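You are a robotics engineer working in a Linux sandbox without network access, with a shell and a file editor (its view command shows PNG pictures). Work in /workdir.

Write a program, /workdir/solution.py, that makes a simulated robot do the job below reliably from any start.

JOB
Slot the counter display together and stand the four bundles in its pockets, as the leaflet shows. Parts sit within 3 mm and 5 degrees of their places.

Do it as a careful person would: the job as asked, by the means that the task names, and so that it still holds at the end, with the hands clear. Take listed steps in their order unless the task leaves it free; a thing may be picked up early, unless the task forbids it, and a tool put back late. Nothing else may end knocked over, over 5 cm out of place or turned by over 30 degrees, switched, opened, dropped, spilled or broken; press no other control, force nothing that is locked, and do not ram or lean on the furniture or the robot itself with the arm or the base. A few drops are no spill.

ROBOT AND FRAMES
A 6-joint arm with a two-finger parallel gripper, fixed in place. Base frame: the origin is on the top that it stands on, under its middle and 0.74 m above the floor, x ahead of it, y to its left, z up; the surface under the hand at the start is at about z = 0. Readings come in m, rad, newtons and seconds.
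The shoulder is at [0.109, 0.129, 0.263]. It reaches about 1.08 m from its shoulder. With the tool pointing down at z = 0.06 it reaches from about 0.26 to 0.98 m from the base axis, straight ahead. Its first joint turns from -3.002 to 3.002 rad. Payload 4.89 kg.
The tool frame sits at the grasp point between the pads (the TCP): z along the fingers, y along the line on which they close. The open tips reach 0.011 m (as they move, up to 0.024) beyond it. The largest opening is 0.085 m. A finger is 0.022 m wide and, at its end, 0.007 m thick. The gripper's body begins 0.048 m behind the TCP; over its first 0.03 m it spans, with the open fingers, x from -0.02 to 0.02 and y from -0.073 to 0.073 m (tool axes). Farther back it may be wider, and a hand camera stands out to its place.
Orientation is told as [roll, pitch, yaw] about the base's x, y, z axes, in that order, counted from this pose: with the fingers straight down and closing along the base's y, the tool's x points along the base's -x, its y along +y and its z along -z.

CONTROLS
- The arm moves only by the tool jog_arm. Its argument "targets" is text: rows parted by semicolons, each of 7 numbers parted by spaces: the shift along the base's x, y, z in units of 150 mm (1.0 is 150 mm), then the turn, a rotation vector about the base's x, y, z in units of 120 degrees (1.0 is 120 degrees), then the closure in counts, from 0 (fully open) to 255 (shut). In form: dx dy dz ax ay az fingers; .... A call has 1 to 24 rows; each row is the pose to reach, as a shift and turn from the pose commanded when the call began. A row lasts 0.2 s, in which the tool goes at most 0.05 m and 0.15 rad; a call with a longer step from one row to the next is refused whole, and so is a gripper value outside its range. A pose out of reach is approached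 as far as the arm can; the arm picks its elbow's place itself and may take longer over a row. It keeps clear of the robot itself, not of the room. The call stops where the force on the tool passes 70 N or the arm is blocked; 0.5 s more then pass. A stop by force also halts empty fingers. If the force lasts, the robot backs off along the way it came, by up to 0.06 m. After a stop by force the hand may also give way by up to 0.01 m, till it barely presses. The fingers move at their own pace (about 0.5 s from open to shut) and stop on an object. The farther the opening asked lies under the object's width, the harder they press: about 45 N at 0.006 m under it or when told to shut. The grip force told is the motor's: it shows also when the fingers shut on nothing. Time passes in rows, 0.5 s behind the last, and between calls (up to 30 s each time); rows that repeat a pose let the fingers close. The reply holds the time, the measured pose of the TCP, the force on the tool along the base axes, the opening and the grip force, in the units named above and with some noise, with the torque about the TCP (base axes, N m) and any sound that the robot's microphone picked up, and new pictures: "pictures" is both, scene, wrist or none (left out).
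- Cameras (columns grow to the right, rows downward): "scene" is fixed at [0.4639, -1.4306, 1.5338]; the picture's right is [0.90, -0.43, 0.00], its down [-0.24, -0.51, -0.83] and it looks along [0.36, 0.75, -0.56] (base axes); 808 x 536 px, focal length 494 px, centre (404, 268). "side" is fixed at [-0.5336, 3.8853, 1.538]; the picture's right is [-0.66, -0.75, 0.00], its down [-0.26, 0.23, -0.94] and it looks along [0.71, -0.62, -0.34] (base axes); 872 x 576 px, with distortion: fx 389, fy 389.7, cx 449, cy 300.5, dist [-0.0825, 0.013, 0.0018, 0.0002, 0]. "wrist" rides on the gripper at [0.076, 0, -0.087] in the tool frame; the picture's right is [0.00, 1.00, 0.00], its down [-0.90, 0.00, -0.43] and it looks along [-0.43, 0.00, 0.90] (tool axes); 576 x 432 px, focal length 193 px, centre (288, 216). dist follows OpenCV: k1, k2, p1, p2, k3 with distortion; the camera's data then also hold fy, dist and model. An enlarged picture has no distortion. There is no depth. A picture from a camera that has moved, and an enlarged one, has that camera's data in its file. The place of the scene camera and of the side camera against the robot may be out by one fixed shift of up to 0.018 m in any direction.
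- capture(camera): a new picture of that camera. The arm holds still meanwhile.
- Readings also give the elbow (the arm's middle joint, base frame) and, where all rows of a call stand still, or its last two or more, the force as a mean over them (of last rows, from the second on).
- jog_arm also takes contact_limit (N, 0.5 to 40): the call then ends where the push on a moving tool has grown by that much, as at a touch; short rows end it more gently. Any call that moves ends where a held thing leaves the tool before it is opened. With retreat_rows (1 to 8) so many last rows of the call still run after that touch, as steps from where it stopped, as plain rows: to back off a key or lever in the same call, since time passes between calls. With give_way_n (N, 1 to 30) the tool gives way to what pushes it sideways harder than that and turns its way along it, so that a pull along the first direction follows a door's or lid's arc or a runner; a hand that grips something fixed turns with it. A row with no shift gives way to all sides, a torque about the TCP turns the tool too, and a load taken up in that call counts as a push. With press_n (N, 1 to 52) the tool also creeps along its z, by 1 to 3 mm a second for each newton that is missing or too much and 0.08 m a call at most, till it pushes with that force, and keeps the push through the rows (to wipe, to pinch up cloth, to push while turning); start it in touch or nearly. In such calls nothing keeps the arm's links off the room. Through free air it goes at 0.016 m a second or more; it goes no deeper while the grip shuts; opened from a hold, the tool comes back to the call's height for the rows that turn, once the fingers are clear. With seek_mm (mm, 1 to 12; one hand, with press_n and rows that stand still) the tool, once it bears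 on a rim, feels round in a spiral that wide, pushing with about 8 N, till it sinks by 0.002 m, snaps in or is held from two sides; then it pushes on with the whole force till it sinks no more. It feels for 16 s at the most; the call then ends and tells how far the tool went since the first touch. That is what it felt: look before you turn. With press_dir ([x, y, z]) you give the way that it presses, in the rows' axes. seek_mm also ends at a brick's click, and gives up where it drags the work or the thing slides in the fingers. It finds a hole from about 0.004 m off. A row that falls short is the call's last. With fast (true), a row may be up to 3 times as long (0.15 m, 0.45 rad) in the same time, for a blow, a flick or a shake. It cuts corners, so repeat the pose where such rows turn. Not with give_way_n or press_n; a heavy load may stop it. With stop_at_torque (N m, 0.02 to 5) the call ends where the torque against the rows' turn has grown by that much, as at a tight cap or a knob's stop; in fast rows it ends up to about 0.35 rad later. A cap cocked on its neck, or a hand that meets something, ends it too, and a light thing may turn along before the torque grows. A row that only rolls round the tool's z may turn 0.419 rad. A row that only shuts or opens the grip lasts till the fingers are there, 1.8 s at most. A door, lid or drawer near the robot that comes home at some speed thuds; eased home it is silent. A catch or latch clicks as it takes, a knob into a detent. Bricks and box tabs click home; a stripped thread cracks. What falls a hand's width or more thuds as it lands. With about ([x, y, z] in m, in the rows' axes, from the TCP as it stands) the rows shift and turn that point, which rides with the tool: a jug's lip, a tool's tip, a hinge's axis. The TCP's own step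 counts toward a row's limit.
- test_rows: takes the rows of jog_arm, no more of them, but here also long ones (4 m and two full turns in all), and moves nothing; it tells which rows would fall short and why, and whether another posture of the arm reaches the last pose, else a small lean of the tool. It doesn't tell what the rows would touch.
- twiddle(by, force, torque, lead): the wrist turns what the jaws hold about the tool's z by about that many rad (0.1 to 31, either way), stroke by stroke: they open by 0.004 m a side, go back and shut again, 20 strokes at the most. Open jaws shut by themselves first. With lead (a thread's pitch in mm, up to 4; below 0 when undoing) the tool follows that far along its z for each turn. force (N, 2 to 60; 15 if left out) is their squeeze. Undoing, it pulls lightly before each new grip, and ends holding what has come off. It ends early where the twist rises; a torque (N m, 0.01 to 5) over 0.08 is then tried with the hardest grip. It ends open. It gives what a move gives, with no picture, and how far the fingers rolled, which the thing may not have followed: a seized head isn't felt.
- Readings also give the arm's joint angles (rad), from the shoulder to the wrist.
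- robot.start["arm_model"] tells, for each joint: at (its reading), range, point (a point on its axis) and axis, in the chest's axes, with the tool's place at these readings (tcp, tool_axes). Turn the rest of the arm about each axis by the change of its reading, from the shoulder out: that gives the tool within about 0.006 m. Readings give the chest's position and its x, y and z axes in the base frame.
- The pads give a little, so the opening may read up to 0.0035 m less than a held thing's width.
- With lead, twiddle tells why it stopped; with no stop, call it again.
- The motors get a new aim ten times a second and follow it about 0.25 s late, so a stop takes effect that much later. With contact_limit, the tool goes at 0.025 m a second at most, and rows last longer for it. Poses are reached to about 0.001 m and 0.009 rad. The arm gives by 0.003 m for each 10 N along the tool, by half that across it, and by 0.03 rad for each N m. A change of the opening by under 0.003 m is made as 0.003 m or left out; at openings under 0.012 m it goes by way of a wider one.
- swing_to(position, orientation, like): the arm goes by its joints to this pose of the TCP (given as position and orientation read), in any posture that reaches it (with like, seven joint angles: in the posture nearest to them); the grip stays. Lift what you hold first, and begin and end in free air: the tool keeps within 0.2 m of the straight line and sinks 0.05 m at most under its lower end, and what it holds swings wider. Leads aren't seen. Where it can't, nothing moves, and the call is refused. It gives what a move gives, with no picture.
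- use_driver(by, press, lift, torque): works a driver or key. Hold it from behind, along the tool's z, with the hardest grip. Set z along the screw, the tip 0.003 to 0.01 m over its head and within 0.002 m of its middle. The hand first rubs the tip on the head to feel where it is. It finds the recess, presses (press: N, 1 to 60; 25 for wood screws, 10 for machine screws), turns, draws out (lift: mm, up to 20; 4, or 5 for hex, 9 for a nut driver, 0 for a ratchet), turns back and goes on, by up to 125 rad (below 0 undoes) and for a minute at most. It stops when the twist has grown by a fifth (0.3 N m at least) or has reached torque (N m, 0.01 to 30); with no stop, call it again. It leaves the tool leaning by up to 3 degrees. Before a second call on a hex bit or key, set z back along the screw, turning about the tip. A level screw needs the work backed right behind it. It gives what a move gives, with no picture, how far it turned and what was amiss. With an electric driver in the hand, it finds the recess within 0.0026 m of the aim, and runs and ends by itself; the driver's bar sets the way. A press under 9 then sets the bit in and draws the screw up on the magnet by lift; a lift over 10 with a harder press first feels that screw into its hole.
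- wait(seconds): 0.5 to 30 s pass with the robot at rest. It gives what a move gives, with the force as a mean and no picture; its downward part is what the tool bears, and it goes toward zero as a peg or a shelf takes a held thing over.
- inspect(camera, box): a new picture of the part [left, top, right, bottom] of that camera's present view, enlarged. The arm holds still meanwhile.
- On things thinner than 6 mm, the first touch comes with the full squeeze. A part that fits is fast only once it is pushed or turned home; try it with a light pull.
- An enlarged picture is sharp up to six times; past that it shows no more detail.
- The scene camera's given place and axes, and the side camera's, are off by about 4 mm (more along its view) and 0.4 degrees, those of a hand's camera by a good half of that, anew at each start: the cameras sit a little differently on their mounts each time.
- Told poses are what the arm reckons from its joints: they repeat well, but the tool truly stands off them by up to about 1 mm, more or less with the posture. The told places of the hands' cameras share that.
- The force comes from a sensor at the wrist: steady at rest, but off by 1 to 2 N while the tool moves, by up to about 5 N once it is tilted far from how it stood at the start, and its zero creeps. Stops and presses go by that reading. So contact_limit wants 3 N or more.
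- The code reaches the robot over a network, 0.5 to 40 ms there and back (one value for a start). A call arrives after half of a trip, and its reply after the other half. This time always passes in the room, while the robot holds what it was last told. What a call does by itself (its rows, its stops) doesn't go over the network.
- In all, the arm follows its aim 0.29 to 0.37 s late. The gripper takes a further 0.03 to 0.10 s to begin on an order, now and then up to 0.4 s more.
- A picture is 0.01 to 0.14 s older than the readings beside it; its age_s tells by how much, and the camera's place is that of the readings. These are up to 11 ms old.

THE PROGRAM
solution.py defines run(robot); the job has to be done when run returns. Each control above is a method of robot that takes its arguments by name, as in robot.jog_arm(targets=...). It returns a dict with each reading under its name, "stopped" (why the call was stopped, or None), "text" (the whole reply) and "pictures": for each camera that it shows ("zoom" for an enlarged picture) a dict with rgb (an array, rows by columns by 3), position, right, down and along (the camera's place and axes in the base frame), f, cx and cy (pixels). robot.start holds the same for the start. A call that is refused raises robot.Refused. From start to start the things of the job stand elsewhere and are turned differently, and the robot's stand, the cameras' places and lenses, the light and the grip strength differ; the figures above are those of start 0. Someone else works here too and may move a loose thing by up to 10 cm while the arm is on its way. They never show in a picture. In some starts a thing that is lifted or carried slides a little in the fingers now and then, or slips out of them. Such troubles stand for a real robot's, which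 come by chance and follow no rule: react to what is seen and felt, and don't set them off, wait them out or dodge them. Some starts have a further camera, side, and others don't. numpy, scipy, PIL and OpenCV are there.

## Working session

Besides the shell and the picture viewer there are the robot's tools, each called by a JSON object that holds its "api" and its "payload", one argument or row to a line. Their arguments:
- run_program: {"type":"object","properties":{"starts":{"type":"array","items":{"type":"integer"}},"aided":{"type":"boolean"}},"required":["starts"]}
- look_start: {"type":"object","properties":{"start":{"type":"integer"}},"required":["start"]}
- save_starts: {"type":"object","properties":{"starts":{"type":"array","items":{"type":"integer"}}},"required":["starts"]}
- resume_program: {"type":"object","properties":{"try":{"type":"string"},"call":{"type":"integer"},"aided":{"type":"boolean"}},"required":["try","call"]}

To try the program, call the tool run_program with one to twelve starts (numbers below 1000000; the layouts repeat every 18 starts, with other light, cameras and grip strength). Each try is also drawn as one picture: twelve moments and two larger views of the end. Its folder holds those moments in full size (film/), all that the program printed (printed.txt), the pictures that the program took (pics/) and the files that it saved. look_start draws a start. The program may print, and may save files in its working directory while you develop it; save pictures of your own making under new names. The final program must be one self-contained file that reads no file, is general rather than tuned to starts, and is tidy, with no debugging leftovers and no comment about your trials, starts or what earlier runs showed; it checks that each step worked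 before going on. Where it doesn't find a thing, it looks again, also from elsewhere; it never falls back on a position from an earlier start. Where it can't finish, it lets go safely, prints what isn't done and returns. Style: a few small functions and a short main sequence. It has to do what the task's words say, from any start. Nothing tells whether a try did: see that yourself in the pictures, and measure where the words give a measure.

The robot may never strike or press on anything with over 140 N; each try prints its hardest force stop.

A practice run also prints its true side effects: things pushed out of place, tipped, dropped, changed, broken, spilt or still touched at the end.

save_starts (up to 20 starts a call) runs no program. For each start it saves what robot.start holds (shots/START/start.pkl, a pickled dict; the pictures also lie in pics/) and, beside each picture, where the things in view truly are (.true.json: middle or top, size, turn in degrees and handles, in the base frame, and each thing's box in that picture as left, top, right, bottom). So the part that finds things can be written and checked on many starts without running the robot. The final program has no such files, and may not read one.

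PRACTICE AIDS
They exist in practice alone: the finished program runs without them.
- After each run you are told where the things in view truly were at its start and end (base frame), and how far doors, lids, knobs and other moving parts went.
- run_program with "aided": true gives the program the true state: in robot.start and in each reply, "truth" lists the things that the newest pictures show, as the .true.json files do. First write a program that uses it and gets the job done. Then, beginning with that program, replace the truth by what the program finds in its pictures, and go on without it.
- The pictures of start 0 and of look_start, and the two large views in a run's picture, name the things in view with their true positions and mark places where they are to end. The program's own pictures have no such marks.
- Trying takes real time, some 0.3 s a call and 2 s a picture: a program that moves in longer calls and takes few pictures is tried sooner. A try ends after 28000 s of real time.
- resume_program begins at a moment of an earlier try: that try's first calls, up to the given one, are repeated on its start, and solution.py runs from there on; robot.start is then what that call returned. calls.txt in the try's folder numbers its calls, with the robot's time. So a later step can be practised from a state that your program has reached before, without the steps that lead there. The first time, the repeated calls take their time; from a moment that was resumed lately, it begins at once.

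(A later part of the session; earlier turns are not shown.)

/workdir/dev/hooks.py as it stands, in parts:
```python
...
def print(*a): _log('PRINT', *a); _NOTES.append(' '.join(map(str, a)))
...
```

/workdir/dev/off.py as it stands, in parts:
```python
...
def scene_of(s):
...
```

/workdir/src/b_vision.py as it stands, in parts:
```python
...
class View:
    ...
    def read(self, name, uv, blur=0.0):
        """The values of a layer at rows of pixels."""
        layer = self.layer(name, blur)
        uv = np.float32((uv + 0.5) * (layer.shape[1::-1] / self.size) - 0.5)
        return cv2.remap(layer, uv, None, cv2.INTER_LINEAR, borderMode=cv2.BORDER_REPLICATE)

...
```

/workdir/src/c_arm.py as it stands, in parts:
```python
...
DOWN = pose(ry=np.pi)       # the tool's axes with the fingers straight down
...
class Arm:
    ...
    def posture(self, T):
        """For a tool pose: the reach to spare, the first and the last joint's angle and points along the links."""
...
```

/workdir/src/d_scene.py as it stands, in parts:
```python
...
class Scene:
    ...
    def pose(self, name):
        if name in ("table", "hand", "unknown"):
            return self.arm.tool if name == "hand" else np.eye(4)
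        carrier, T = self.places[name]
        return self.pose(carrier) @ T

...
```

```bash
cd /workdir && cat src/e_plan.py src/f_job.py; cat dev/mk.sh; cat dev/hooks.py; cat dev/x_drop.py
```

```text
# ---------------------------------------------------------------- choosing a grip

@dataclass
class Grip:
    tool: np.ndarray    # the tool's pose in the part's frame
    width: float
    cost: float = 0.0
    roll: float = 0.0   # how far askew the fingers come to the part; shutting them sets it square

    @property
    def onset(self):
        tip = pose(z=finger_reach(self.width) - 0.005)
        return self.tool @ pose(z=-0.03 * abs(self.roll)) @ tip @ pose(rx=self.roll) @ inv(tip)

    @property
    def approach(self):
        return min(self.width + (0.016 if self.width > 0.01 else 0.012), WIDE)

    @property
    def release(self):
        return self.width + (0.004 if self.width > 0.01 else 0.009)


def bundle_grips(name):
    """Grips at the top of a bundle and, for one that has fallen, at its foot and from its sides."""
    def grip(T, width, lean, bite, cost, roll=0.0):
        return Grip(T @ DOWN @ pose(ry=lean) @ pose(z=bite - finger_reach(width)), width, cost + 20 * width, roll)

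    height, ends = BUNDLES[name][0], (np.eye(4), upturned(name))
    for yaw, width in zip(np.radians([0, 90, 180, 270]), (0.026, 0.05) * 2):
        for end, depth, lean in itertools.product(ends, (0.019, 0.01), np.radians(spread(60, 9))):
            yield grip(end @ pose(z=height - depth, rz=yaw), width, lean, 0.005, 0.6 - 30 * depth)
        for side, lean in lattice(spread(np.pi / 2, 2), spread(0.6, 5)):
            for shift, roll in lattice(spread(height / 2 - 0.012, 5), spread(0.4, 5)):
                yield grip(pose(z=height / 2 + shift, rz=yaw), width, side + lean, 0.008,
                           20 * abs(shift) + 8 * abs(roll), roll)
            if height < WIDE:
                yield grip(pose(z=height / 2, rz=yaw) @ pose(rx=side), height, lean, 0.005, 2.0)


def grips(name):
    """The ways to take a part."""
    if name in BUNDLES:
        return list(bundle_grips(name))
    if name in FINS:
        return [Grip(pose(0.006, 0, 0.08, rz=yaw) @ DOWN, 2 * HALF, yaw / 6) for yaw in (0, np.pi)]
    height = WALLS[name][0] + (0.004 if WALLS[name][0] < 0.08 else -0.004)
    return [Grip(pose(rz=yaw) @ pose(-0.021, 0, height) @ DOWN, 2 * HALF) for yaw in (0, np.pi)]


def effort(scene, name, T, opening, room):
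    """How awkward it is to come to this tool pose and to rise from it; infinite if it can't be done."""
    arm, way = scene.arm, [T, raised(T, 0.03), raised(T, 0.07), T @ pose(z=-0.045), T @ pose(z=-0.09)]
    if not all(map(arm.reaches, way)):
        return np.inf
    gap = scene.clearance(way, opening, name)
    cramped = max(0.32 - norm(T[:2, 3] - arm.root[:2]), 0)
    lean = np.arccos(min(-T[2, 2], 1))
    strain = 0.1 * abs(arm.posture(T).twist) + 30 * cramped + lean + 4 * lean ** 2
    return np.inf if gap < room else 150 * max(0.012 - gap, 0) + strain


def standoff(scene, name, grip, T):
    """How far above its place a bundle has to be let go, as the fingers have no room beside its neighbour."""
    heights = np.arange(0, 0.0125, 0.002) if name in BUNDLES else [0.0]
    return next((height for height in heights
                 if scene.clearance([raised(T @ grip.tool, height)], grip.release, name) > 0.0005), heights[-1])


def twins(name, T):
    """The poses in which a part looks the same."""
    return [T] if name in FINS else [T, T @ pose(rz=np.pi)]


def free_spots(scene, name, count=3):
    """Poses on bare table, near the part, well within reach and with room all round, where it can be set down."""
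    here, solids = scene.pose(name)[:3, 3], scene.solids()
    spots = lattice(here[0] + spread(0.36, 25), here[1] + spread(0.36, 25), [0.01])
    radius = norm(spots[:, :2] - scene.arm.root[:2], axis=1)
    under, around = (np.array([bare_table(scene.overview, np.r_[circle(x, y, r), circle(x, y, r + 0.04)], solids)
                               for x, y, _ in spots]) for r in (0.02, 0.1))
    costs = (norm(spots - here, axis=1) + 8 * np.maximum(0.09 - distance(spots, scene.solids(name)), 0)
             + 8 * np.maximum(abs(radius - 0.58) - 0.24, 0) - around)
    chosen = []
    for k in np.argsort(costs):
        if under[k] > 0.9 and all(norm(spots[k] - other) > 0.07 for other in chosen):
            chosen.append(spots[k])
    return [pose(x, y, rz=yaw) for x, y, _ in chosen[:count] for yaw in np.radians(np.arange(0, 360, 45))]


def best_grip(scene, name, choices, poses):
    """The easiest of these grips that serves both where the part is and at one of these poses, with that pose."""
    best = np.inf, None, None
    for grip in sorted(choices, key=lambda grip: grip.cost):
        cost = grip.cost
        if cost < best[0]:
            cost += effort(scene, name, scene.pose(name) @ grip.onset, grip.approach, 0.002)
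        for T in poses:
            if cost < best[0] and scene.arm.reaches(T @ grip.tool):
                height = standoff(scene, name, grip, T)
                total = cost + 100 * height + effort(scene, name, raised(T @ grip.tool, height), grip.release, 0.0)
                best = min(best, (total, grip, T), key=lambda option: option[0])
    return best[1:]


def options(scene, name, choices, goal):
    """Where a part may go next, and with which grips: onto the plinth, else onto a handier spot, upright if it can."""
    steep, top = ([grip for grip in choices if grip.tool[2, 2] < limit and not grip.roll] for limit in (-0.85, -0.45))
    yield "plinth", twins(name, scene.pose("plinth") @ goal), steep
    if name in BUNDLES:
        spots = free_spots(scene, name)
        yield "table", spots, top
        flat = [lying(name, 0, roll) for roll in (0, np.pi / 2)]
        raising = [grip for grip in top if -0.75 < grip.tool[2, 2] < -0.65]
        yield "table", [T @ rest for T, rest in itertools.product(spots, flat) if any(
            effort(scene, name, T @ rest @ grip.tool, grip.approach, 0.003) < np.inf for grip in raising)], choices
        yield "table", [T @ upturned(name) for T in spots], choices


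def plan(scene, name, choices, goal):
    """The grip for the part's next move and where it goes."""
    for carrier, poses, usable in options(scene, name, choices, goal):
        grip, T = best_grip(scene, name, usable, poses)
        if grip:
            return grip, (carrier, inv(scene.pose(carrier)) @ T)
    raise Trouble(f"there is no way to grip the {name}")


# ---------------------------------------------------------------- moving a part

def locate(scene, name):
    """Measure the part under the hand."""
    carrier = scene.carrier(name)
    base = name if carrier == "table" else carrier
    views = scene.look(base)
    if not confirm(scene, base, views):
        raise Trouble(f"the {base} had to be looked for again")
    if base != name:
        others, slides = scene.solids(name), lattice(spread(0.014, 15), [0], [0], [0], [0], [0])
        _, T = search(views, SHAPES[name], scene.pose(name), (0, 0, 0, 0.05, 0, 0), 0.0015, others, 2)
        T, share = best_fit(views, SHAPES[name], T, slides, (0.002, 0.0003, 0, 0.02, 0, 0.003), others)
        if share < 0.7:
            raise Trouble(f"the {name} does not show in the {base}")
        scene.set(name, T, base)


def take(scene, name, grip):
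    """Grip the part and lift it off its seat."""
    arm = scene.arm
    arm.fingers(grip.approach)
    travel(scene, scene.pose(name) @ grip.onset @ pose(z=-0.09))
    locate(scene, name)
    arm.move(scene.pose(name) @ grip.onset @ pose(z=-0.045), 0.025)
    arm.rest()
    locate(scene, name)
    if arm.move(scene.pose(name) @ grip.onset, 0.005, contact_limit=6):
        arm.fingers(max(grip.width - 0.007, 0))
    if not arm.grips(grip.width):
        raise Trouble(f"the fingers did not get hold of the {name}")
    arm.hold, scene.places[name] = grip.width, ("hand", inv(grip.tool))
    arm.rise(0.025, 0.008)


def measure_held(scene, name, grip):
    """See how far the part has slid in the fingers; tells whether it shows there."""
    tool, shape = scene.arm.tool, SHAPES[name].at(inv(grip.tool))
    room = np.vstack([apply(tool @ pose(x, 0, z), shape.edges) for x, z in ((-0.006, 0), (0.008, 0.02))])
    views = scene.arm.look(room, 1 if name in BUNDLES else 2)
    swings = np.arange(-0.04 if name in WALLS else -0.16, 0.17, 0.04)   # a wall's weight turns it one way only
    slides = lattice(spread(0.012, 7), [0], np.arange(-0.006, 0.031, 0.003), [0], swings, [0])
    T, share = best_fit(views, shape, tool, slides, (0.004, 0.0005, 0.004, 0.0003, 0.03, 0.003), scene.solids(name))
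    if share > 0.7:
        scene.set(name, T @ inv(grip.tool), "hand")
    return share > 0.7


def bring(scene, name, T, step=0.015, **options):
    """Move the held part straight to a pose."""
    return scene.arm.move(T @ inv(scene.places[name][1]), step, **options)


def line_up(scene, name, grip, carrier, goal):
    """Bring the held part exactly to a pose over the carrier; tells whether both could be measured."""
    def miss():
        x, y, z, _, pitch, yaw = abs(offset(scene.pose(carrier) @ goal, scene.pose(name)))
        return max(y + 0.03 * yaw, x / 2, z / 15, pitch / 30) / (0.0003 if name in FINS else 0.0005)

    for _ in range(4):
        steady = carrier == "table" or confirm(scene, carrier, scene.look(carrier))
        if not (steady and measure_held(scene, name, grip)):
            return False
        done = miss() < 2.5
        for _ in range(4):
            if miss() > 1:
                bring(scene, name, scene.pose(carrier) @ goal)
                scene.arm.rest()
        if done:
            break
    return True


def lower(scene, name, height):
    """Lower the held part's foot to a height, rocking it where it catches; tells whether it got there."""
    for along, across in ((0, 0), (0, 0), (1, 1), (-2, -2), (0, 2), (2, -2), (-1, 1)):
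        if along or across:
            bring(scene, name, scene.pose(name) @ pose(0.001 * along, 0.0006 * across))
        scene.arm.rise(height - scene.pose(name)[2, 3], 0.003, contact_limit=5 if name in BUNDLES else 8)
        if scene.pose(name)[2, 3] < height + 0.002:
            return True
    return False


def entry_height(name, carrier, goal):
    """How far above its place a part is safely clear of its slot or pocket."""
    if carrier != "plinth" or name in FINS:
        return 0.028
    return FLOOR + fin_top(goal[1, 3]) - goal[2, 3] + (0.015 if name in WALLS else 0.022)


def put(scene, name, grip, carrier, goal):
    """Carry the held part to a pose on the carrier, push it home by feel and let go."""
    arm = scene.arm
    for _ in range(5):
        travel(scene, raised(scene.pose(carrier) @ goal, 0.165 - goal[2, 3]) @ inv(scene.places[name][1]))
        if not line_up(scene, name, grip, carrier, raised(goal, entry_height(name, carrier, goal))):
            continue
        if lower(scene, name, goal[2, 3] + (0.015 if carrier == "plinth" and name not in FINS else 0.011)):
            break
        if not arm.rise(0.03, 0.004, contact_limit=3):     # wedged: pulling on would lift the display
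            break
    else:
        raise Trouble(f"the {name} does not go in")
    held = Grip(inv(scene.places[name][1]), grip.width)
    height = standoff(scene, name, held, scene.pose(carrier) @ goal) or -0.012
    arm.rise(goal[2, 3] + height - scene.pose(name)[2, 3], 0.002, contact_limit=4 if name in BUNDLES else 20)
    scene.places[name] = carrier, goal
    arm.fingers(grip.release)
    arm.rise(0.06, 0.012)


# ---------------------------------------------------------------- checking and mending

def display_views(scene, turn=0.0):
    """Two pictures of the display from above, a little apart, with the hand turned by about this much."""
    arm = scene.arm
    for _ in range(3):
        T = scene.pose("plinth")
        yaw = np.arctan2(-arm.tool[0, 1], arm.tool[1, 1]) + turn
        pairs = [[pose(*T[:2, 3], 0.28, rz=yaw + more) @ pose(0.07, side, 0) @ DOWN for side in (-0.045, 0.045)]
                 for more in (0, 0.5, -0.5, 1.5, -1.5, np.pi)]
        usable = (pair for pair in pairs if all(map(arm.reaches, pair)) and scene.clearance(pair, arm.opening) > 0.02)
        views = []
        for station in next(usable, pairs[0]):
            travel(scene, station)
            views += scene.look("plinth")
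        if confirm(scene, "plinth", views):
            return views
    raise Trouble("the plinth could not be measured")


def misfit(scene, name, goal, views):
    """How far the middle of a part is off its place on the plinth, as shift and turn; None if it doesn't show there."""
    shape, others, goal = SHAPES[name], scene.solids(name), scene.pose("plinth") @ goal
    middle = pose(z=shape.edges[:, 2].max() / 2)
    near = search(views, shape, goal, (0.004, 0.003, 0, 0, 0, 0.06), 0.001, others)
    proud = search(views, shape, raised(goal, 0.008), (0.003, 0.003, 0.006, 0, 0, 0), 0.001, others)
    score, T = proud if proud[0] > near[0] + 0.02 else near
    T, _, share = fit(views, shape, T, (0.002, 0.002, 0.002, 0.01, 0.02, 0.02), others, 0.001)
    return offset(goal @ middle, T @ middle) if score + share > 1.1 else None


def in_place(error):
    return error is not None and norm(error[:2]) < 0.0028 and error[2] < 0.0028 and norm(error[3:]) < np.radians(4.5)


def press_home(scene, name):
    """Press on a panel's top edge with the shut fingers."""
    arm = scene.arm
    arm.fingers(0.0)
    for x in (0.006,) if name in FINS else (-0.03, 0.03):
        top = scene.pose(name) @ pose(x, 0, (fin_top(x) if name in FINS else WALLS[name][0]) + finger_reach(0))
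        poses = [top @ pose(rz=turn) @ DOWN for turn in (-np.pi / 2, np.pi / 2)]
        T = min(poses, key=lambda T: abs(arm.posture(T).twist))
        if scene.clearance([T], 0.0, name) > 0:
            travel(scene, raised(T, 0.055))
            arm.move(raised(T, -0.012), 0.004, contact_limit=15 if name in FINS else 35)
            arm.rise(0.05)


def check(scene, name, goal):
    """Measure a part on the plinth. Unless it clearly sits, press a panel home and look from another side."""
    error = misfit(scene, name, goal, display_views(scene))
    for turn in (0.8, -1.6):
        if in_place(error) and error[2] < 0.0018:
            break
        if name not in BUNDLES:
            press_home(scene, name)
        error = misfit(scene, name, goal, display_views(scene, turn))
    return error


def recover(scene, name, grip, origin, place):
    """After a step went wrong: put the part back or set it down, rise clear and note where it is likely to be."""
    arm = scene.arm
    if arm.hold:
        try:
            return put(scene, name, grip, *origin)
        except Trouble as trouble:
            print(f"It could not be put back: {trouble}.")
    if arm.hold:
        arm.hold = 0.0
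        arm.rise(-0.004 - scene.pose(name)[2, 3], 0.004, contact_limit=4)
    if scene.carrier(name) == "hand":
        scene.lose(name)
        if place[0] == "plinth" and norm((scene.pose("plinth") @ place[1] - scene.pose(name))[:2, 3]) < 0.02:
            scene.places[name] = place
        elif origin[0] != "table":
            scene.places[name] = origin
    arm.fingers(max(arm.opening, grip.release))
    arm.rise(max(0.19 - arm.tool[2, 3], 0.05), 0.012)


def install(scene, name, goal):
    """Bring a part to its place on the plinth and check it there."""
    choices = grips(name)
    for _ in range(16):
        grip, place = plan(scene, name, choices, goal)
        origin = scene.places[name]
        try:
            take(scene, name, grip)
            put(scene, name, grip, *place)
        except Trouble as trouble:
            print(f"Trying again: {trouble}.")
            for other in choices if scene.carrier(name) != "hand" else ():
                other.cost += 0.7 * (norm(offset(grip.onset, other.onset)[3:]) < 0.2)
            recover(scene, name, grip, origin, place)
        if scene.carrier(name) == "plinth":
            error = check(scene, name, goal)
            if error is None or norm(error[:3]) > 0.007:
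                scene.lose(name)
            elif name in BOOKMARKS and not in_place(error):     # they stand high enough to be taken again
                scene.places[name] = "plinth", goal @ pose(*error[:2], rz=error[5])
            else:
                return
        if scene.carrier(name) == "unknown":
            if name not in BUNDLES:
                break
            find_fallen(scene, name)
    raise Trouble(f"the {name} could not be brought to its place")


def run(robot):
    scene = Scene(Arm(robot))
    try:
        explore(scene)
        goals = read_leaflet(scene)
        for name, goal in goals.items():
            install(scene, name, goal)
        views = display_views(scene) + display_views(scene, 1.0)
        missing = [name for name, goal in goals.items()
                   if not (in_place(misfit(scene, name, goal, views)) or in_place(check(scene, name, goal)))]
    except Trouble as trouble:
        print(f"Stopped: {trouble}.")
        scene.arm.rise(0.05)
        missing = [name for name in (*FINS, *WALLS, *BUNDLES) if scene.carrier(name) != "plinth"]
    print("Not in place: " + ", ".join(missing) if missing else "The display is complete.")
#!/bin/sh
cd /workdir
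if [ "$1" = final ]; then cat src/[a-z]_*.py > solution.py
else (echo 'import os; os.environ["OPENBLAS_NUM_THREADS"] = os.environ["OMP_NUM_THREADS"] = "1"'; cat src/[a-z]_*.py dev/hooks.py $1) > solution.py; fi
python3 -m py_compile solution.py; rm -rf __pycache__


# ======================= development hooks (not part of the solution)
import warnings; warnings.simplefilter("ignore")
import sys as _sys, pickle as _pickle, time as _time, traceback as _tb, builtins as _bi
cv2.setNumThreads(1); np.set_printoptions(suppress=True, precision=2, linewidth=170)
_K = np.r_[1000, 1000, 1000, 57.3, 57.3, 57.3]
_LOG = open('log.txt', 'w'); _N = [0]; _REC = []; _NOTES = []; _TR = []
def _log(*a): _bi.print('[%d]' % _N[0], *a, file=_LOG, flush=True)
def print(*a): _log('PRINT', *a); _NOTES.append(' '.join(map(str, a)))
def _fmt(T): return np.r_[T[:3, 3] * 1000, Rotation.from_matrix(T[:3, :3]).as_euler('xyz', degrees=True)]
class _Robot:
    def __init__(s, r): s._r = r; s.start = r.start; s.Refused = r.Refused; s.truth = {}
    def __getattr__(s, k):
        def call(**kw):
            r = getattr(s._r, k)(**kw); _N[0] += 1
            if k != 'inspect' and k != 'capture':
                extra = [l for l in r['text'].split('\n') if not l.startswith(('time', 'position', 'orientation', 'wrist_force', 'ft_torque', 'opening', 'finger_force', 'joint', 'elbow', 'chest', 'mean force'))]
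                _log('   .', k, kw.get('targets', '').count(';') + 1, {a: b for a, b in kw.items() if a not in ('targets', 'seconds')} or '', 't', r.get('time'), r.get('position'), r.get('orientation'), 'F', r.get('wrist_force'), r.get('ft_torque'), 'o', r.get('opening'), r.get('finger_force'), ('EVENT %s' % extra) if extra else '')
            if 'truth' in r:
                now = {(t['name'], tuple(t['centre']), t['yaw'], t['tilt']) for t in r['truth']}
                for t in now - set(s.truth): _log('   TRUTH', *t); s.truth[t] = 1
                if 'position' in r: _TR.append((_N[0], r['time'], r['position'], r['orientation'], r['opening'], sorted(now)))
            return r
        return call
_view0 = Arm.view
def _view(s, box):
    v = _view0(s, box); v.n = _N[0]; v.tool = s.tool; return v
Arm.view = _view
def _pack(views): return [dict(n=v.n, camera=v.camera, wood=v.wood, hand=v.hand, tool=v.tool) for v in views]
_fit0 = fit
def fit(views, shape, T, slack, solids=(), *a, **k):
    out = _fit0(views, shape, T, slack, solids, *a, **k); f = _sys._getframe(1)
    _REC.append(dict(who=f.f_code.co_name, name=f.f_locals.get('name'), views=_pack(views), shape=vars(shape), T=T, slack=slack, solids=solids, a=a, k=k, out=out))
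    f.f_code.co_name == 'best_fit' and out[2] < .85 or _log(' fit#%d' % (len(_REC) - 1), f.f_code.co_name, f.f_locals.get('name'), 'score %.2f' % f.f_locals.get('score', f.f_back.f_locals.get('score', 0)), 'share %.2f' % out[2], 'pose', _fmt(out[0]), 'd', offset(T, out[0]) * _K, *(['mount', offset(np.eye(4), out[1]) * _K] if abs(out[1] - np.eye(4)).max() > 0 else []))
    return out
def _wrap(name, after=None):
    if name not in globals(): return
    g = globals()[name]
    def w(*a, **k):
        _log('>', name, *[x for x in a if isinstance(x, (str, float)) or (isinstance(x, list) and x and isinstance(x[0], str))])
        try: out = g(*a, **k)
        except Trouble as e:
            if not getattr(e, 'seen', 0): _log('TROUBLE', name, e); _NOTES.append('T[%d] %s' % (_N[0], e)); e.seen = 1
            raise
        if after: after(out, *a)
        return out
    globals()[name] = w
for _n in ('find', 'calibrate', 'take', 'put', 'install', 'lower', 'press_home', 'recover', 'look_for', 'check', 'let_go'): _wrap(_n)
_G = [None]
_wrap('find', lambda o, sc, names, *a: len(names) == 1 and _NOTES.append('F[%d] %s' % (_N[0], names[0])))
_wrap('press_home', lambda o, sc, n: _NOTES.append('press[%d] %s' % (_N[0], n)))
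_wrap('lower', lambda o, sc, n, *a: o or _NOTES.append('blocked[%d] %s' % (_N[0], n)))
_wrap('measure_held', lambda o, sc, n, *a: _log('  HELD', n, offset(np.eye(4), sc.places[n][1] @ _G[0].tool) * _K))
_wrap('plan', lambda o, *a: (_G.__setitem__(0, o[0]), _log('  GRIP', _fmt(o[0].tool), o[0].width, o[1][0])))
_wrap('read_leaflet', lambda o, *a: _NOTES.append('plan ' + ''.join('LR'[int(o[n][0, 3] > 0)] for n in BUNDLES)))
_wrap('misfit', lambda o, sc, n, *a: _log('MISFIT', n, None if o is None else o * _K))
_run0 = run
def run(robot):
    t0 = _time.time()
    try: _run0(_Robot(robot))
    except Exception: _log(_tb.format_exc()); _NOTES.append('CRASH ' + _tb.format_exc()[-400:])
    _pickle.dump(_TR, open('tr.pkl', 'wb')); _pickle.dump(_REC, open('rec.pkl', 'wb'))
    _bi.print('%.0fs cpu %.0f;' % (_time.time() - t0, _time.process_time()), '; '.join(n for n in _NOTES if not n.startswith(('SITS', 'Trying')))[-900:])
_travel0 = travel; _DROPPED = []; _RNG = [None]
def travel(scene, goal):
    arm = scene.arm; f = _sys._getframe(1)
    if _RNG[0] is None: _RNG[0] = np.random.default_rng(int(arm.lens['rgb'].sum()))
    name = f.f_locals.get('name')
    if f.f_code.co_name == 'put' and name in TAGS and f.f_locals['carrier'] == 'plinth' and _DROPPED.count(name) < 2:
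        _DROPPED.append(name); start = arm.tool
        d = (goal - start)[:2, 3]; s = _RNG[0].uniform(0.0, .9)
        path = arm.line(raised(start, (goal - start)[2, 3]), goal, .005)
        _travel0(scene, path[int(s * len(path))])
        _NOTES.append('DROP[%d] %s %.0fmm' % (_N[0], name, (1 - s) * norm(d) * 1000)); _log('DROP', name)
        w, o = arm.hold, arm.opening
        arm.hold, arm.opening = 0, w + .01
        arm.jog([pose(*(d / norm(d) * .008 * k)) @ arm.tool for k in range(1, 4)])
        arm.hold, arm.opening = w, o
        arm.jog([arm.tool] * 3)
    _travel0(scene, goal)
```

```bash
cd /workdir && cat dev/sub.py; cat dev/lg.sh; cat dev/t3.py; grep -n "robot's body" runs/*/log.txt | cut -c1-330 | head -20
```

```text
def sub(f,a,b):
    f=[p for p in __import__('glob').glob('/workdir/src/'+f+'_*.py')][0]
    s=open(f).read(); assert s.count(a)==1,(f,a,s.count(a)); open(f,'w').write(s.replace(a,b))
def cut(f,a,b,new):
    f=[p for p in __import__('glob').glob('/workdir/src/'+f+'_*.py')][0]
    s=open(f).read(); i=s.index(a); j=s.index(b,i) if b else len(s); open(f,'w').write(s[:i]+new+s[j:])
#!/bin/sh
# lg.sh run from to : compact log
awk -v a=$2 -v b=$3 '{n=substr($1,2)+0} n>=a && n<=b' /workdir/runs/$1/log.txt | sed -e 's/EVENT \["stopped in row \([0-9]*\): the force on the tool changed.*/STOP \1/' -e 's/  */ /g' -e 's/, / /g' -e "s/{'contact_limit': \([0-9]*\)}/cl\1/" -e 's/ t [0-9.]* / /' | grep -v "> measure_held" | cut -c1-${4:-190}
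exec(open('dev/off.py').read())
for s in range(18):
    sc=scene_of(s); G=goals_of(); out=[]; t0=time.time()
    for n,g in G.items():
        try: sc.pose(n)
        except KeyError: out.append('?'); sc.places[n]=('plinth',g); continue
        grip,T=best_grip(sc,n,list(grips(n)),twins(n,sc.pose('plinth')@g))
        out.append('NONE' if grip is None else '.' if n not in BUNDLES else '%d/%d/%d'%(grip.width*1000,np.degrees(np.arccos(-grip.tool[2,2])),1000*standoff(sc,n,grip,T)))
        sc.places[n]=('plinth',g)
    print(s,*out,'%.0fs'%(time.time()-t0))
runs/013_start18/log.txt:436:[270]    . jog_arm 10 {'contact_limit': 8} t 351.8 [0.303, -0.0943, 0.1104] [0.001, 0.002, -0.016] F [-0.8, 0.1, -0.5] [-0.01, -0.11, 0.01] o 0.0161 0.0 EVENT ["out of reach, approached as far as the arm can: row 1 (row 1: the arm would meet the robot's body; short by 0.004 m and 0.0 rad)"]
runs/013_start18/log.txt:437:[271]    . jog_arm 2  t 352.9 [0.303, -0.0943, 0.1103] [0.001, 0.002, -0.016] F [-1.1, -0.1, -0.3] [0.02, -0.15, 0.01] o 0.0161 0.0 EVENT ["out of reach, approached as far as the arm can: row 1 (row 1: the arm would meet the robot's body; short by 0.023 m and 0.0 rad)"]
runs/014_start17/log.txt:1:[1]    . jog_arm 24  t 4.2 [-0.0031, -0.4863, 0.4996] [0.0, -0.063, -0.983] F [0.7, -0.1, -0.3] [0.01, 0.1, -0.01] o 0.0853 0.2 EVENT ["out of reach, approached as far as the arm can: row 17 (row 17: the arm would meet the robot's body; short by 0.019 m and 0.14 rad)"]
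runs/014_start19/log.txt:1:[1]    . jog_arm 24  t 3.1 [-0.0303, -0.5355, 0.4997] [-0.002, -0.026, -0.45] F [0.3, -0.9, 0.2] [0.13, 0.03, 0.0] o 0.0852 0.1 EVENT ["out of reach, approached as far as the arm can: row 12 (row 12: the arm would meet the robot's body; short by 0.006 m and 0.052 rad)"]
runs/015_start19/log.txt:1:[0] 0.08 0.3 -2.4 would fall short: row 2 (row 2: the arm would meet the robot's body; short by 0.337 m and 0.716 rad; no clear posture reaches the last pose from here)
runs/015_start19/log.txt:2:[0] 0.08 0.3 -2.1 would fall short: row 2 (row 2: the arm would meet the robot's body; short by 0.247 m and 0.454 rad; no clear posture reaches the last pose from here)
runs/015_start19/log.txt:3:[0] 0.08 0.3 -1.9 would fall short: row 2 (row 2: the arm would meet the robot's body; short by 0.185 m and 0.297 rad; no clear posture reaches the last pose from here)
runs/015_start19/log.txt:4:[0] 0.08 0.3 -1.8 would fall short: row 2 (row 2: the arm would meet the robot's body; short by 0.154 m and 0.209 rad; no clear posture reaches the last pose from here; it does with the tool turned by [0.122, 0.506, 0.0] rad about the base axes)
runs/015_start19/log.txt:5:[0] 0.08 0.3 -1.7 would fall short: row 2 (row 2: the arm would meet the robot's body; short by 0.122 m and 0.157 rad; no clear posture reaches the last pose from here; it does with the tool turned by [0.07, 0.524, 0.0] rad about the base axes)
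runs/015_start19/log.txt:6:[0] 0.08 0.3 -1.6 would fall short: row 2 (row 2: the arm would meet the robot's body; short by 0.081 m and 0.087 rad; no clear posture reaches the last pose from here; it does with the tool turned by [0.0, 0.262, 0.0] rad about the base axes)
runs/015_start19/log.txt:7:[0] 0.08 0.3 -1.5 would fall short: row 2 (row 2: the arm would meet the robot's body; short by 0.007 m and 0.0 rad; no clear posture reaches the last pose from here; it does with the tool turned by [-0.017, 0.262, 0.0] rad about the base axes)
runs/015_start19/log.txt:12:[0] 0.08 0.3 2.0 would fall short: row 2 (row 2: the arm would meet the robot's body; short by 0.264 m and 0.628 rad; another posture of the arm reaches the last pose)
runs/015_start19/log.txt:13:[0] 0.08 0.4 -2.4 would fall short: row 2 (row 2: the arm would meet the robot's body; short by 0.36 m and 0.733 rad; no clear posture reaches the last pose from here)
runs/015_start19/log.txt:14:[0] 0.08 0.4 -2.1 would fall short: row 2 (row 2: the arm would meet the robot's body; short by 0.234 m and 0.436 rad; no clear posture reaches the last pose from here)
runs/015_start19/log.txt:15:[0] 0.08 0.4 -1.9 would fall short: row 2 (row 2: the arm would meet the robot's body; short by 0.146 m and 0.244 rad; no clear posture reaches the last pose from here)
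runs/015_start19/log.txt:16:[0] 0.08 0.4 -1.8 would fall short: row 2 (row 2: the arm would meet the robot's body; short by 0.104 m and 0.175 rad; no clear posture reaches the last pose from here; it does with the tool turned by [0.122, 0.506, 0.0] rad about the base axes)
runs/015_start19/log.txt:17:[0] 0.08 0.4 -1.7 would fall short: row 2 (row 2: the arm would meet the robot's body; short by 0.061 m and 0.087 rad; no clear posture reaches the last pose from here; it does with the tool turned by [0.035, 0.262, 0.0] rad about the base axes)
runs/015_start19/log.txt:18:[0] 0.08 0.4 -1.6 would fall short: row 2 (row 2: the arm would meet the robot's body; short by 0.019 m and 0.017 rad; no clear posture reaches the last pose from here; it does with the tool turned by [0.0, 0.262, 0.0] rad about the base axes)
runs/015_start19/log.txt:25:[0] 0.08 0.55 -2.4 would fall short: row 2 (row 2: the arm would meet the robot's body; short by 0.375 m and 0.681 rad; no clear posture reaches the last pose from here)
runs/015_start19/log.txt:26:[0] 0.08 0.55 -2.1 would fall short: row 2 (row 2: the arm would meet the robot's body; short by 0.223 m and 0.384 rad; no clear posture reaches the last pose from here)
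```

```bash
cd /workdir && ls runs | tail -30; df -h . | tail -1; free -g | head -2; cat dev/t11.py
```

```text
016_start19
016_start30
016_start31
016_start33
016_start34
017_start30
017_start34
017_start36
017_start38
017_start39
017_start40
018_start36
018_start38
018_start40
018_start41
018_start42
018_start43
019_start44
019_start45
019_start46
019_start47
019_start48
019_start49
020_start2
021_start45
021_start46
021_start47
021_start50
021_start51
021_start52
/dev/vda        252G  3.9G   78G   5% /
               total        used        free      shared  buff/cache   available
Mem:               3           0           3           0           0           3
# plan recovery for random fallen poses
import sys; A=sys.argv[1:]; sys.argv=['x']
exec(open('dev/off.py').read())
bare_table=lambda *a: 1.0
rng=np.random.default_rng(int(A[0]))
for s in range(int(A[1]),int(A[2])):
    for name in ('pink tags','yellow tags'):
        sc=scene_of(s); G=goals_of()
        if name not in sc.places: continue
        for n in list(G)[:list(G).index(name)]: sc.places[n]='plinth',G[n]
        here=sc.pose(name)[:2,3]; here=here+max(0,rng.uniform(-.5,1))*(sc.pose('plinth')[:2,3]-here)
        while True:
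            kind=rng.choice(4,p=[.5,.25,.1,.15])
            T=pose(*(here+rng.normal(0,.05,2)),rz=rng.uniform(-3.14,3.14))@[lying(name),lying(name,0,np.pi/2),upturned(name),np.eye(4)][kind]
            gap=distance(apply(T,SHAPES[name].edges),sc.shape('table',name).solids).min()
            if gap>0.0005: break
        sc.set(name,T); out=[]; t0=time.time()
        for k in range(6):
            try: g,pl=plan(sc,name,grips(name),G[name])
            except Trouble: out.append('NONE'); break
            a=sc.pose(name)@g.onset; sc.places[name]=pl; b=sc.pose(name)@g.tool
            out.append(('R' if g.roll else '')+'%d:%d>%d%s'%(g.width*1000,np.degrees(np.arccos(min(1,-a[2,2])))+.5,np.degrees(np.arccos(min(1,-b[2,2])))+.5,pl[0][0]+('%d'%(1000*standoff(sc,name,g,sc.pose(name))))))
            if pl[0]=='plinth': break
        print(s,name[:4],'FSUN'[kind],'r%.2f gap%d'%(norm(T[:2,3]-sc.arm.root[:2]),gap*1000),' '.join(out),'%.0fs'%(time.time()-t0),flush=True)
```

```bash
cd /workdir && grep -n "robot's body" runs/021_start51/log.txt | cut -c1-400 | head -4; n=$(grep -n "robot's body" runs/021_start51/log.txt | head -1 | cut -d: -f1); sed -n "$((n-14)),$((n-1))p" runs/021_start51/log.txt | cut -c1-200; cat dev/off.py; awk '{print $2,$3,$4,($5=="would"?"X":"ok")}' runs/015_start19/log.txt | awk '{k=$1" "$2; a[k]=a[k]" "$3":"$4} END{for(k in a) print k, a[k]}' | sort | cut -c1-150
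```

```text
988:[540]    . jog_arm 24  t 934.1 [-0.0037, -0.6141, 0.1765] [0.0, -0.335, -1.881] F [0.6, -0.1, -1.1] [-0.05, 0.1, -0.02] o 0.0659 0.0 EVENT ["out of reach, approached as far as the arm can: row 23 (row 23: the arm would meet the robot's body; short by 0.0 m and 0.052 rad)"]
989:[541]    . jog_arm 10  t 934.9 [-0.0036, -0.6141, 0.1765] [0.0, -0.337, -1.883] F [0.7, 0.0, -0.9] [-0.05, 0.11, -0.02] o 0.0659 0.0 EVENT ["out of reach, approached as far as the arm can: row 1 (row 1: the arm would meet the robot's body; short by 0.0 m and 0.105 rad)"]
993:[544]    . jog_arm 11  t 936.8 [-0.0037, -0.6141, 0.1765] [0.0, -0.337, -1.883] F [0.8, 0.0, -1.1] [-0.04, 0.13, -0.04] o 0.0659 0.1 EVENT ["out of reach, approached as far as the arm can: row 1 (row 1: the arm would meet the robot's body; short by 0.004 m and 0.105 rad)"]
997:[547]    . jog_arm 19 {'contact_limit': 6} t 938.7 [-0.0036, -0.6141, 0.1765] [0.0, -0.337, -1.883] F [0.7, 0.3, -1.0] [-0.09, 0.11, -0.02] o 0.0659 0.0 EVENT ["out of reach, approached as far as the arm can: row 1 (row 1: the arm would meet the robot's body; short by 0.005 m and 0.052 rad)"]
[534]   HELD yellow tags [-0.41  0.09  1.86 -0.    1.16  0.03]
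[534] > lower yellow tags 0.011
[534] > lower yellow tags 0.011
[535]    . jog_arm 6 {'contact_limit': 5} t 919.1 [0.0017, -0.62, 0.0729] [0.003, -0.972, 2.346] F [1.5, 0.5, -2.3] [0.14, 0.24, 0.19] o 0.05 26.5 
[535]    TRUTH gift tag bundle (-0.006, -0.612, 0.05) 44.0 1
[536]    . jog_arm 12 {'contact_limit': 4} t 921.3 [0.0022, -0.6199, 0.0625] [0.0, -0.972, 2.349] F [1.2, 0.9, -0.9] [0.18, 0.14, 0.15] o 0.05 26.7 EVENT ["stopped in row 8: the force on the tool chan
[536]    TRUTH gift tag bundle (-0.006, -0.612, 0.04) 44.0 1
[537]    . jog_arm 3  t 922.9 [0.0022, -0.6199, 0.0624] [0.0, -0.972, 2.349] F [0.9, 0.7, -1.5] [0.11, 0.19, 0.16] o 0.054 0.0 
[537]    TRUTH gift tag bundle (-0.006, -0.611, 0.04) 44.0 0
[538]    . jog_arm 6  t 924.7 [0.0022, -0.6194, 0.1224] [0.0, -0.97, 2.349] F [1.4, 0.0, -2.3] [0.24, 0.29, 0.12] o 0.054 0.1 
[538] > plan yellow tags
[538]   GRIP [  -0.     -0.     86.16 -180.      0.    -90.  ] 0.05 plinth
[538] > take yellow tags
[539]    . jog_arm 3  t 928.9 [0.0019, -0.6194, 0.1224] [0.0, -0.972, 2.349] F [1.2, 0.2, -2.1] [0.2, 0.26, 0.12] o 0.0659 0.1 
import os; os.environ["OPENBLAS_NUM_THREADS"] = os.environ["OMP_NUM_THREADS"] = "1"
import sys,time,pickle,json,glob; sys.path.insert(0,'dev')
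import u
exec(''.join(open(f).read() for f in sorted(glob.glob('src/[a-z]_*.py'))))
np.set_printoptions(suppress=True, precision=3, linewidth=170)
class _R: pass
def truth_of(s):
    out={}
    for f in glob.glob(f'shots/{s}/pics/*.true.json'):
        d=json.load(open(f))
        for t in (d if isinstance(d,list) else d.get('things',d)): out[(t['name'],tuple(t['centre']))]=t
    return list(out.values())
def scene_of(s):
    r=_R(); r.start=pickle.load(open(f'shots/{s}/start.pkl','rb'))
    sc=Scene(Arm(r)); T=truth_of(s)
    P=lambda t: pose(*t['centre'][:2],rz=np.radians(t['yaw']))
    get=lambda n:[t for t in T if n in t['name']]
    if get('plinth'): sc.set('plinth',P(get('plinth')[0])@pose(y=.003))
    if get('leaflet'): sc.set('leaflet',P(get('leaflet')[0]))
    f=get('side fin')
    st=[t for t in get('panel stand') if t['size'][0]<.14]
    if st: sc.set('fin stand',P(st[0]))
    elif len(f)==3: sc.set('fin stand',pose(*np.mean([t['centre'][:2] for t in f],0),rz=np.radians(f[0]['yaw'])))
    for n,y in zip(WALLS,spread(.075,4)):
        if get(n): sc.set('wall stand',P(get(n)[0])@pose(y=-y))
    for t,n in zip(get('bookmark'),list(BUNDLES)[:2]): sc.set(n,P(t))
    for t,n in zip(get('gift tag'),list(BUNDLES)[2:]): sc.set(n,P(t))
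    return sc
def goals_of():
    goals = {name: pose(x, 0, FLOOR, rz=np.pi / 2) for name, x in zip(FINS, FIN_SLOTS)}
    goals |= {name: pose(0, y, DECK) for name, y in reversed(list(zip(WALLS, WALL_SLOTS[:3])))}
    for n,x,y in zip(BUNDLES,(.0305,-.0305)*2,(.006,.006,-.028,-.028)): goals[n]=pose(x,y,DECK)
    return goals | {"header card": pose(0, WALL_SLOTS[3], 0.08)}
0.08 0.3  -2.4:X -2.1:X -1.9:X -1.8:X -1.7:X -1.6:X -1.5:X -1.3:ok -1.0:ok 1.0:ok 1.6:ok 2.0:X
0.08 0.4  -2.4:X -2.1:X -1.9:X -1.8:X -1.7:X -1.6:X -1.5:ok -1.3:ok -1.0:ok 1.0:ok 1.6:ok 2.0:ok
0.08 0.55  -2.4:X -2.1:X -1.9:X -1.8:X -1.7:X -1.6:ok -1.5:ok -1.3:ok -1.0:ok 1.0:ok 1.6:ok 2.0:ok
0.08 0.75  -2.4:X -2.1:X -1.9:ok -1.8:ok -1.7:ok -1.6:ok -1.5:ok -1.3:ok -1.0:ok 1.0:ok 1.6:ok 2.0:ok
0.25 0.3  -2.4:X -2.1:X -1.9:X -1.8:X -1.7:X -1.6:X -1.5:X -1.3:ok -1.0:ok 1.0:ok 1.6:X 2.0:X
0.25 0.4  -2.4:X -2.1:X -1.9:X -1.8:X -1.7:X -1.6:X -1.5:ok -1.3:ok -1.0:ok 1.0:ok 1.6:ok 2.0:X
0.25 0.55  -2.4:X -2.1:X -1.9:X -1.8:X -1.7:ok -1.6:ok -1.5:ok -1.3:ok -1.0:ok 1.0:ok 1.6:ok 2.0:ok
0.25 0.75  -2.4:X -2.1:X -1.9:X -1.8:ok -1.7:ok -1.6:ok -1.5:ok -1.3:ok -1.0:ok 1.0:ok 1.6:ok 2.0:ok
0.5 0.3  -2.4:X -2.1:X -1.9:X -1.8:X -1.7:X -1.6:X -1.5:X -1.3:ok -1.0:ok 1.0:ok 1.6:X 2.0:X
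0.5 0.4  -2.4:X -2.1:X -1.9:X -1.8:X -1.7:X -1.6:X -1.5:ok -1.3:ok -1.0:ok 1.0:ok 1.6:X 2.0:X
0.5 0.55  -2.4:X -2.1:X -1.9:X -1.8:X -1.7:ok -1.6:ok -1.5:ok -1.3:ok -1.0:ok 1.0:ok 1.6:ok 2.0:X
0.5 0.75  -2.4:X -2.1:X -1.9:X -1.8:ok -1.7:ok -1.6:ok -1.5:ok -1.3:ok -1.0:ok 1.0:ok 1.6:ok 2.0:ok
```

```bash
cd /workdir && cat > dev/t14.py <<'E'
exec(open('dev/off.py').read())
import re
sc=scene_of(51%18); a=sc.arm; print(a.root,a.aside,a.upper,a.fore,a.neck,a.hand)
def tool(p,o): return pose(*p,*Rotation.from_euler('xyz',o).as_rotvec())@DOWN
for p,o in (([-0.0036, -0.6141, 0.1765],[0.0, -0.337, -1.883]),([0.0019, -0.6194, 0.1224],[0.0, -0.972, 2.349])):
    P=a.posture(tool(p,o)); print(P.turn,P.twist,P.links[[0,10,19,39,43,46]])
sc=scene_of(1); a=sc.arm
E
python3 dev/t14.py; ls dev; cat dev/x_*reach*.py 2>/dev/null | head -20; ls runs/021_start51; sed -n 538,543p runs/021_start51/calls.txt | cut -c1-600
```

```text
[ 0.06  -0.     0.263] 0.13395721 0.4250675294937354 0.3919549509685726 0.0999638 0.24204414
-1.8938943458994661 -0.010281593033599361 [[ 0.187 -0.043  0.263]
 [ 0.16  -0.122  0.47 ]
 [ 0.136 -0.194  0.657]
 [-0.076 -0.406  0.372]
 [ 0.051 -0.448  0.372]
 [ 0.024 -0.528  0.433]]
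-1.6387173914248356 2.574676014925062 [[ 0.193 -0.009  0.263]
 [ 0.181 -0.188  0.397]
 [ 0.17  -0.348  0.518]
 [ 0.013 -0.681  0.328]
 [ 0.147 -0.69   0.328]
 [ 0.16  -0.779  0.276]]
base.py
e1.py
e2.py
e3.py
e4.py
hooks.py
lean.py
lg.sh
m1.py
mk.sh
moved.py
off.py
rec.py
slides.py
src_017
st.py
sub.py
t1.py
t10.py
t11.py
t12.py
t13.py
t14.py
t2.py
t3.py
t4.py
t5.py
t6.py
t7.py
t8.py
t9.py
u.py
x_drop.py
x_probe.py
calls.txt
film
film.png
log.txt
pics
printed.txt
rec.pkl
solution.py
tr.pkl
538 924.7 s jog_arm
539 928.9 s jog_arm
540 934.1 s jog_arm
541 934.9 s jog_arm
542 935.9 s wait
543 935.9 s inspect
```

```bash
cd /workdir && cat dev/t13.py; cat dev/rec.py; dev/lg.sh 021_start52 596 625 200 | grep -v "fit#" | head -60
```

```text
# re-run the search for fallen bundles on recorded views
import sys; A=sys.argv[1:]; sys.argv=['x']
exec(open('dev/rec.py').read())
for run in A:
    R=Run(run); log=open(R.d+'/log.txt').read().split('\n')
    for i,l in enumerate(log):
        m=re.match(r'\[(\d+)\] > look_for (\w+ tags)',l)
        if not m or 'slipped' not in ' '.join(log[i-14:i]): continue
        n0,name=int(m[1]),m[2]
        tr=[x for x in log[i-14:i] if 'TRUTH gift' in x]
        k=next(k for k,r in enumerate(R.rec) if r['views'][0]['n']>n0)
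        r,V,_=R.get(k)
        sc=scene_of(int(run.split('start')[1])%18); sc.overview=V; sc.arm.wood=V[0].wood; sc.upset=True; sc.just_found=name
        sc.solids=lambda n=None:r['solids']
        p=re.findall(r'\[([-\d.]+), ([-\d.]+), [-\d.]+\] \[[^]]*\] F',' '.join(log[i-8:i]))[-1]
        sc.set(name,pose(*map(float,p)),'unknown'); t0=time.time(); out=[]
        m0=measure
        def measure(*a):
            o=m0(*a); out.append((round(sys._getframe(1).f_locals['score']+o[1],2),round(o[1],2),o[0])); return o
        ok=identify(sc,name); measure=m0; T=sc.pose(name)
        out.sort(key=lambda o:-o[0]); other=[o for o in out if norm(apply(o[2],[(0,0,0),(0,0,.08)])-apply(T,[(0,0,0),(0,0,.08)]),axis=1).max()>.01]
        print(run[-2:],n0,name[:4],ok,apply(T,[0,0,.04]),'tilt %d'%np.degrees(np.arccos(T[2,2])),'%.2f/%.2f'%out[0][:2],'next %.2f/%.2f'%other[0][:2] if other else '',tr[-1].split('bundle')[1] if tr else '','%.0fs'%(time.time()-t0),flush=True)
exec(open('dev/off.py').read())
import re
K=np.r_[1000,1000,1000,57.3,57.3,57.3]
class Run:
    def __init__(s,name):
        s.d='runs/'+name; s.rec=pickle.load(open(s.d+'/rec.pkl','rb'))
        calls=[int(l.split()[0]) for l in open(s.d+'/calls.txt') if l[0].isdigit() and l.split()[-1]=='inspect']
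        pics=sorted(glob.glob(s.d+'/pics/*zoom.png'),key=lambda p:int(p.split('/')[-1].split('_')[0]))
        if len(calls)!=len(pics): print('pics',len(pics),'calls',len(calls))
        s.pic=dict(zip(calls,pics))
    def views(s,r):
        out=[]
        for v in r['views']:
            V=View(u.load(s.pic[v['n']]),np.eye(4),v['wood'],v['hand']); V.camera=v['camera']; V.tool=v['tool']; out.append(V)
        return out
    def get(s,k):
        r=s.rec[k]; return r,s.views(r),Shape(**r['shape'])
def draw(V,shape,T,solids=(),up=1,col=(255,0,0),im=None):
    if im is None: im=cv2.resize(V.rgb,None,fx=up,fy=up,interpolation=cv2.INTER_CUBIC)
    P=shape.at(T); seen=V.sees(P.edges,P.solids+list(solids))
    for p in (V.pixels(P.edges[seen])+.5)*up-.5: cv2.circle(im,tuple((p*16).round().astype(int)),20,col,-1,cv2.LINE_AA,4)
    return im
if __name__=='__main__' and len(sys.argv)>2 and sys.argv[0].endswith('rec.py'):
    R=Run(sys.argv[1]); ims=[]
    for k in map(int,sys.argv[2:]):
        r,V,sh=R.get(k); ims+=[draw(v,sh,r['out'][0],r['solids']) for v in V]
    u.grid(ims,min(len(ims),2 if len(ims)<5 else 3),'v/a.png',None if len(ims)<5 else (480,360))
[596] . jog_arm 24 [0.6355 0.0076 0.4999] [0.001 -0.185 -0.148] F [0.5 -0.3 0.4] [0.08 0.11 -0.02] o 0.0541 0.0 
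[597] . jog_arm 3 [0.6389 0.0267 0.5004] [-0.002 -0.119 0.047] F [0.7 0.0 0.8] [0.03 0.13 -0.02] o 0.0541 0.0 
[598] . wait 1 [0.639 0.0266 0.5004] [-0.002 -0.119 0.047] F [0.8 -0.2 0.7] [0.05 0.14 -0.01] o 0.0541 0.1 
[600] . jog_arm 8 [0.6999 -0.1658 0.4996] [0.005 -0.119 -0.258] F [0.6 0.0 0.7] [0.02 0.15 -0.03] o 0.0541 0.1 
[601] . wait 1 [0.6999 -0.1655 0.4997] [0.004 -0.119 -0.258] F [0.6 0.1 0.7] [0.01 0.14 -0.03] o 0.0541 0.1 
[603] . jog_arm 8 [0.5523 -0.3047 0.5002] [-0.002 -0.12 -0.546] F [1.0 0.3 0.8] [0.0 0.19 -0.04] o 0.0541 0.1 
[604] . wait 1 [0.5524 -0.3046 0.5002] [-0.004 -0.12 -0.546] F [1.0 0.2 0.8] [0.01 0.19 -0.05] o 0.0541 0.1 
[605] > plan yellow tags
[605] GRIP [ 0. 11.43 72.43 -180. -45. -90. ] 0.05 table
[605] > take yellow tags
[606] . jog_arm 3 [0.5524 -0.3046 0.5001] [-0.003 -0.12 -0.555] F [1.0 0.2 1.1] [0.02 0.2 -0.04] o 0.0659 0.0 
[607] . jog_arm 24 [0.6141 0.0165 0.258] [0.056 -0.775 -1.649] F [1.5 0.0 4.0] [0.38 0.27 -0.18] o 0.0659 0.1 
[607] TRUTH card box (0.601 0.078 0.018) 40.0 0
[608] . jog_arm 7 [0.6139 0.0165 0.0885] [0.056 -0.775 -1.649] F [1.2 -0.2 3.5] [0.37 0.23 -0.15] o 0.0659 0.0 
[609] . wait 1 [0.6138 0.0166 0.0887] [0.056 -0.773 -1.649] F [1.3 -0.2 3.6] [0.38 0.23 -0.15] o 0.0659 0.0 
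[611] . jog_arm 2 [0.6141 -0.0157 0.0564] [-0.004 -0.785 -1.611] F [1.5 -0.1 4.1] [0.41 0.24 -0.17] o 0.0659 0.0 
[612] . wait 1 [0.6141 -0.0156 0.0565] [-0.002 -0.785 -1.611] F [1.7 0.1 4.0] [0.37 0.25 -0.18] o 0.0659 0.0 
[614] . jog_arm 9 cl6 [0.6135 -0.0333 0.0389] [0.009 -0.789 -1.62] F [2.0 -0.3 4.1] [0.43 0.29 -0.24] o 0.0659 0.1 STOP 7
[614] TRUTH card box (0.601 0.077 0.018) 40.0 0
[614] TROUBLE take the fingers did not get hold of the yellow tags
[614] PRINT Trying again: the fingers did not get hold of the yellow tags.
[614] > recover yellow tags
[615] . jog_arm 13 [0.6131 -0.0331 0.19] [0.009 -0.791 -1.62] F [1.7 -0.2 3.3] [0.34 0.26 -0.2] o 0.0659 0.1 
[615] > plan yellow tags
[615] GRIP [ 0. 11.43 72.43 180. 45. 90. ] 0.05 table
[615] > take yellow tags
[616] . jog_arm 24 [0.6152 0.0013 0.1899] [-0.004 0.281 0.505] F [1.5 -0.8 1.2] [0.1 0.21 -0.06] o 0.0659 0.0 
[617] . jog_arm 16 [0.616 0.0169 0.0878] [-0.007 0.792 1.52] F [1.7 -0.7 3.9] [0.46 0.25 -0.19] o 0.0659 0.0 
[618] . wait 1 [0.616 0.017 0.088] [-0.007 0.791 1.52] F [1.4 -0.7 3.6] [0.43 0.23 -0.16] o 0.0659 0.1 
[620] . jog_arm 2 [0.6149 -0.0135 0.056] [-0.007 0.791 1.52] F [1.7 -0.2 3.7] [0.38 0.27 -0.2] o 0.0659 0.1 
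[621] . wait 1 [0.6147 -0.0132 0.056] [-0.007 0.791 1.52] F [1.6 -0.2 3.6] [0.38 0.27 -0.19] o 0.0659 0.0 
[623] . jog_arm 10 cl6 [0.6133 -0.0463 0.0232] [0.005 0.785 1.529] F [1.9 0.2 4.0] [0.39 0.26 -0.21] o 0.0659 0.0 
[624] . jog_arm 3 [0.6134 -0.0462 0.0235] [0.002 0.786 1.527] F [1.2 -0.4 4.1] [0.43 0.2 -0.18] o 0.0499 32.4 
[624] TRUTH gift tag bundle (0.612 -0.079 0.013) 177.0 90
[625] . jog_arm 4 [0.6132 -0.0461 0.0486] [0.002 0.786 1.527] F [1.2 -0.2 2.3] [0.36 0.21 -0.17] o 0.0499 32.3 
[625] TRUTH gift tag bundle (0.611 -0.079 0.038) 177.0 90
[625] > put yellow tags table
```

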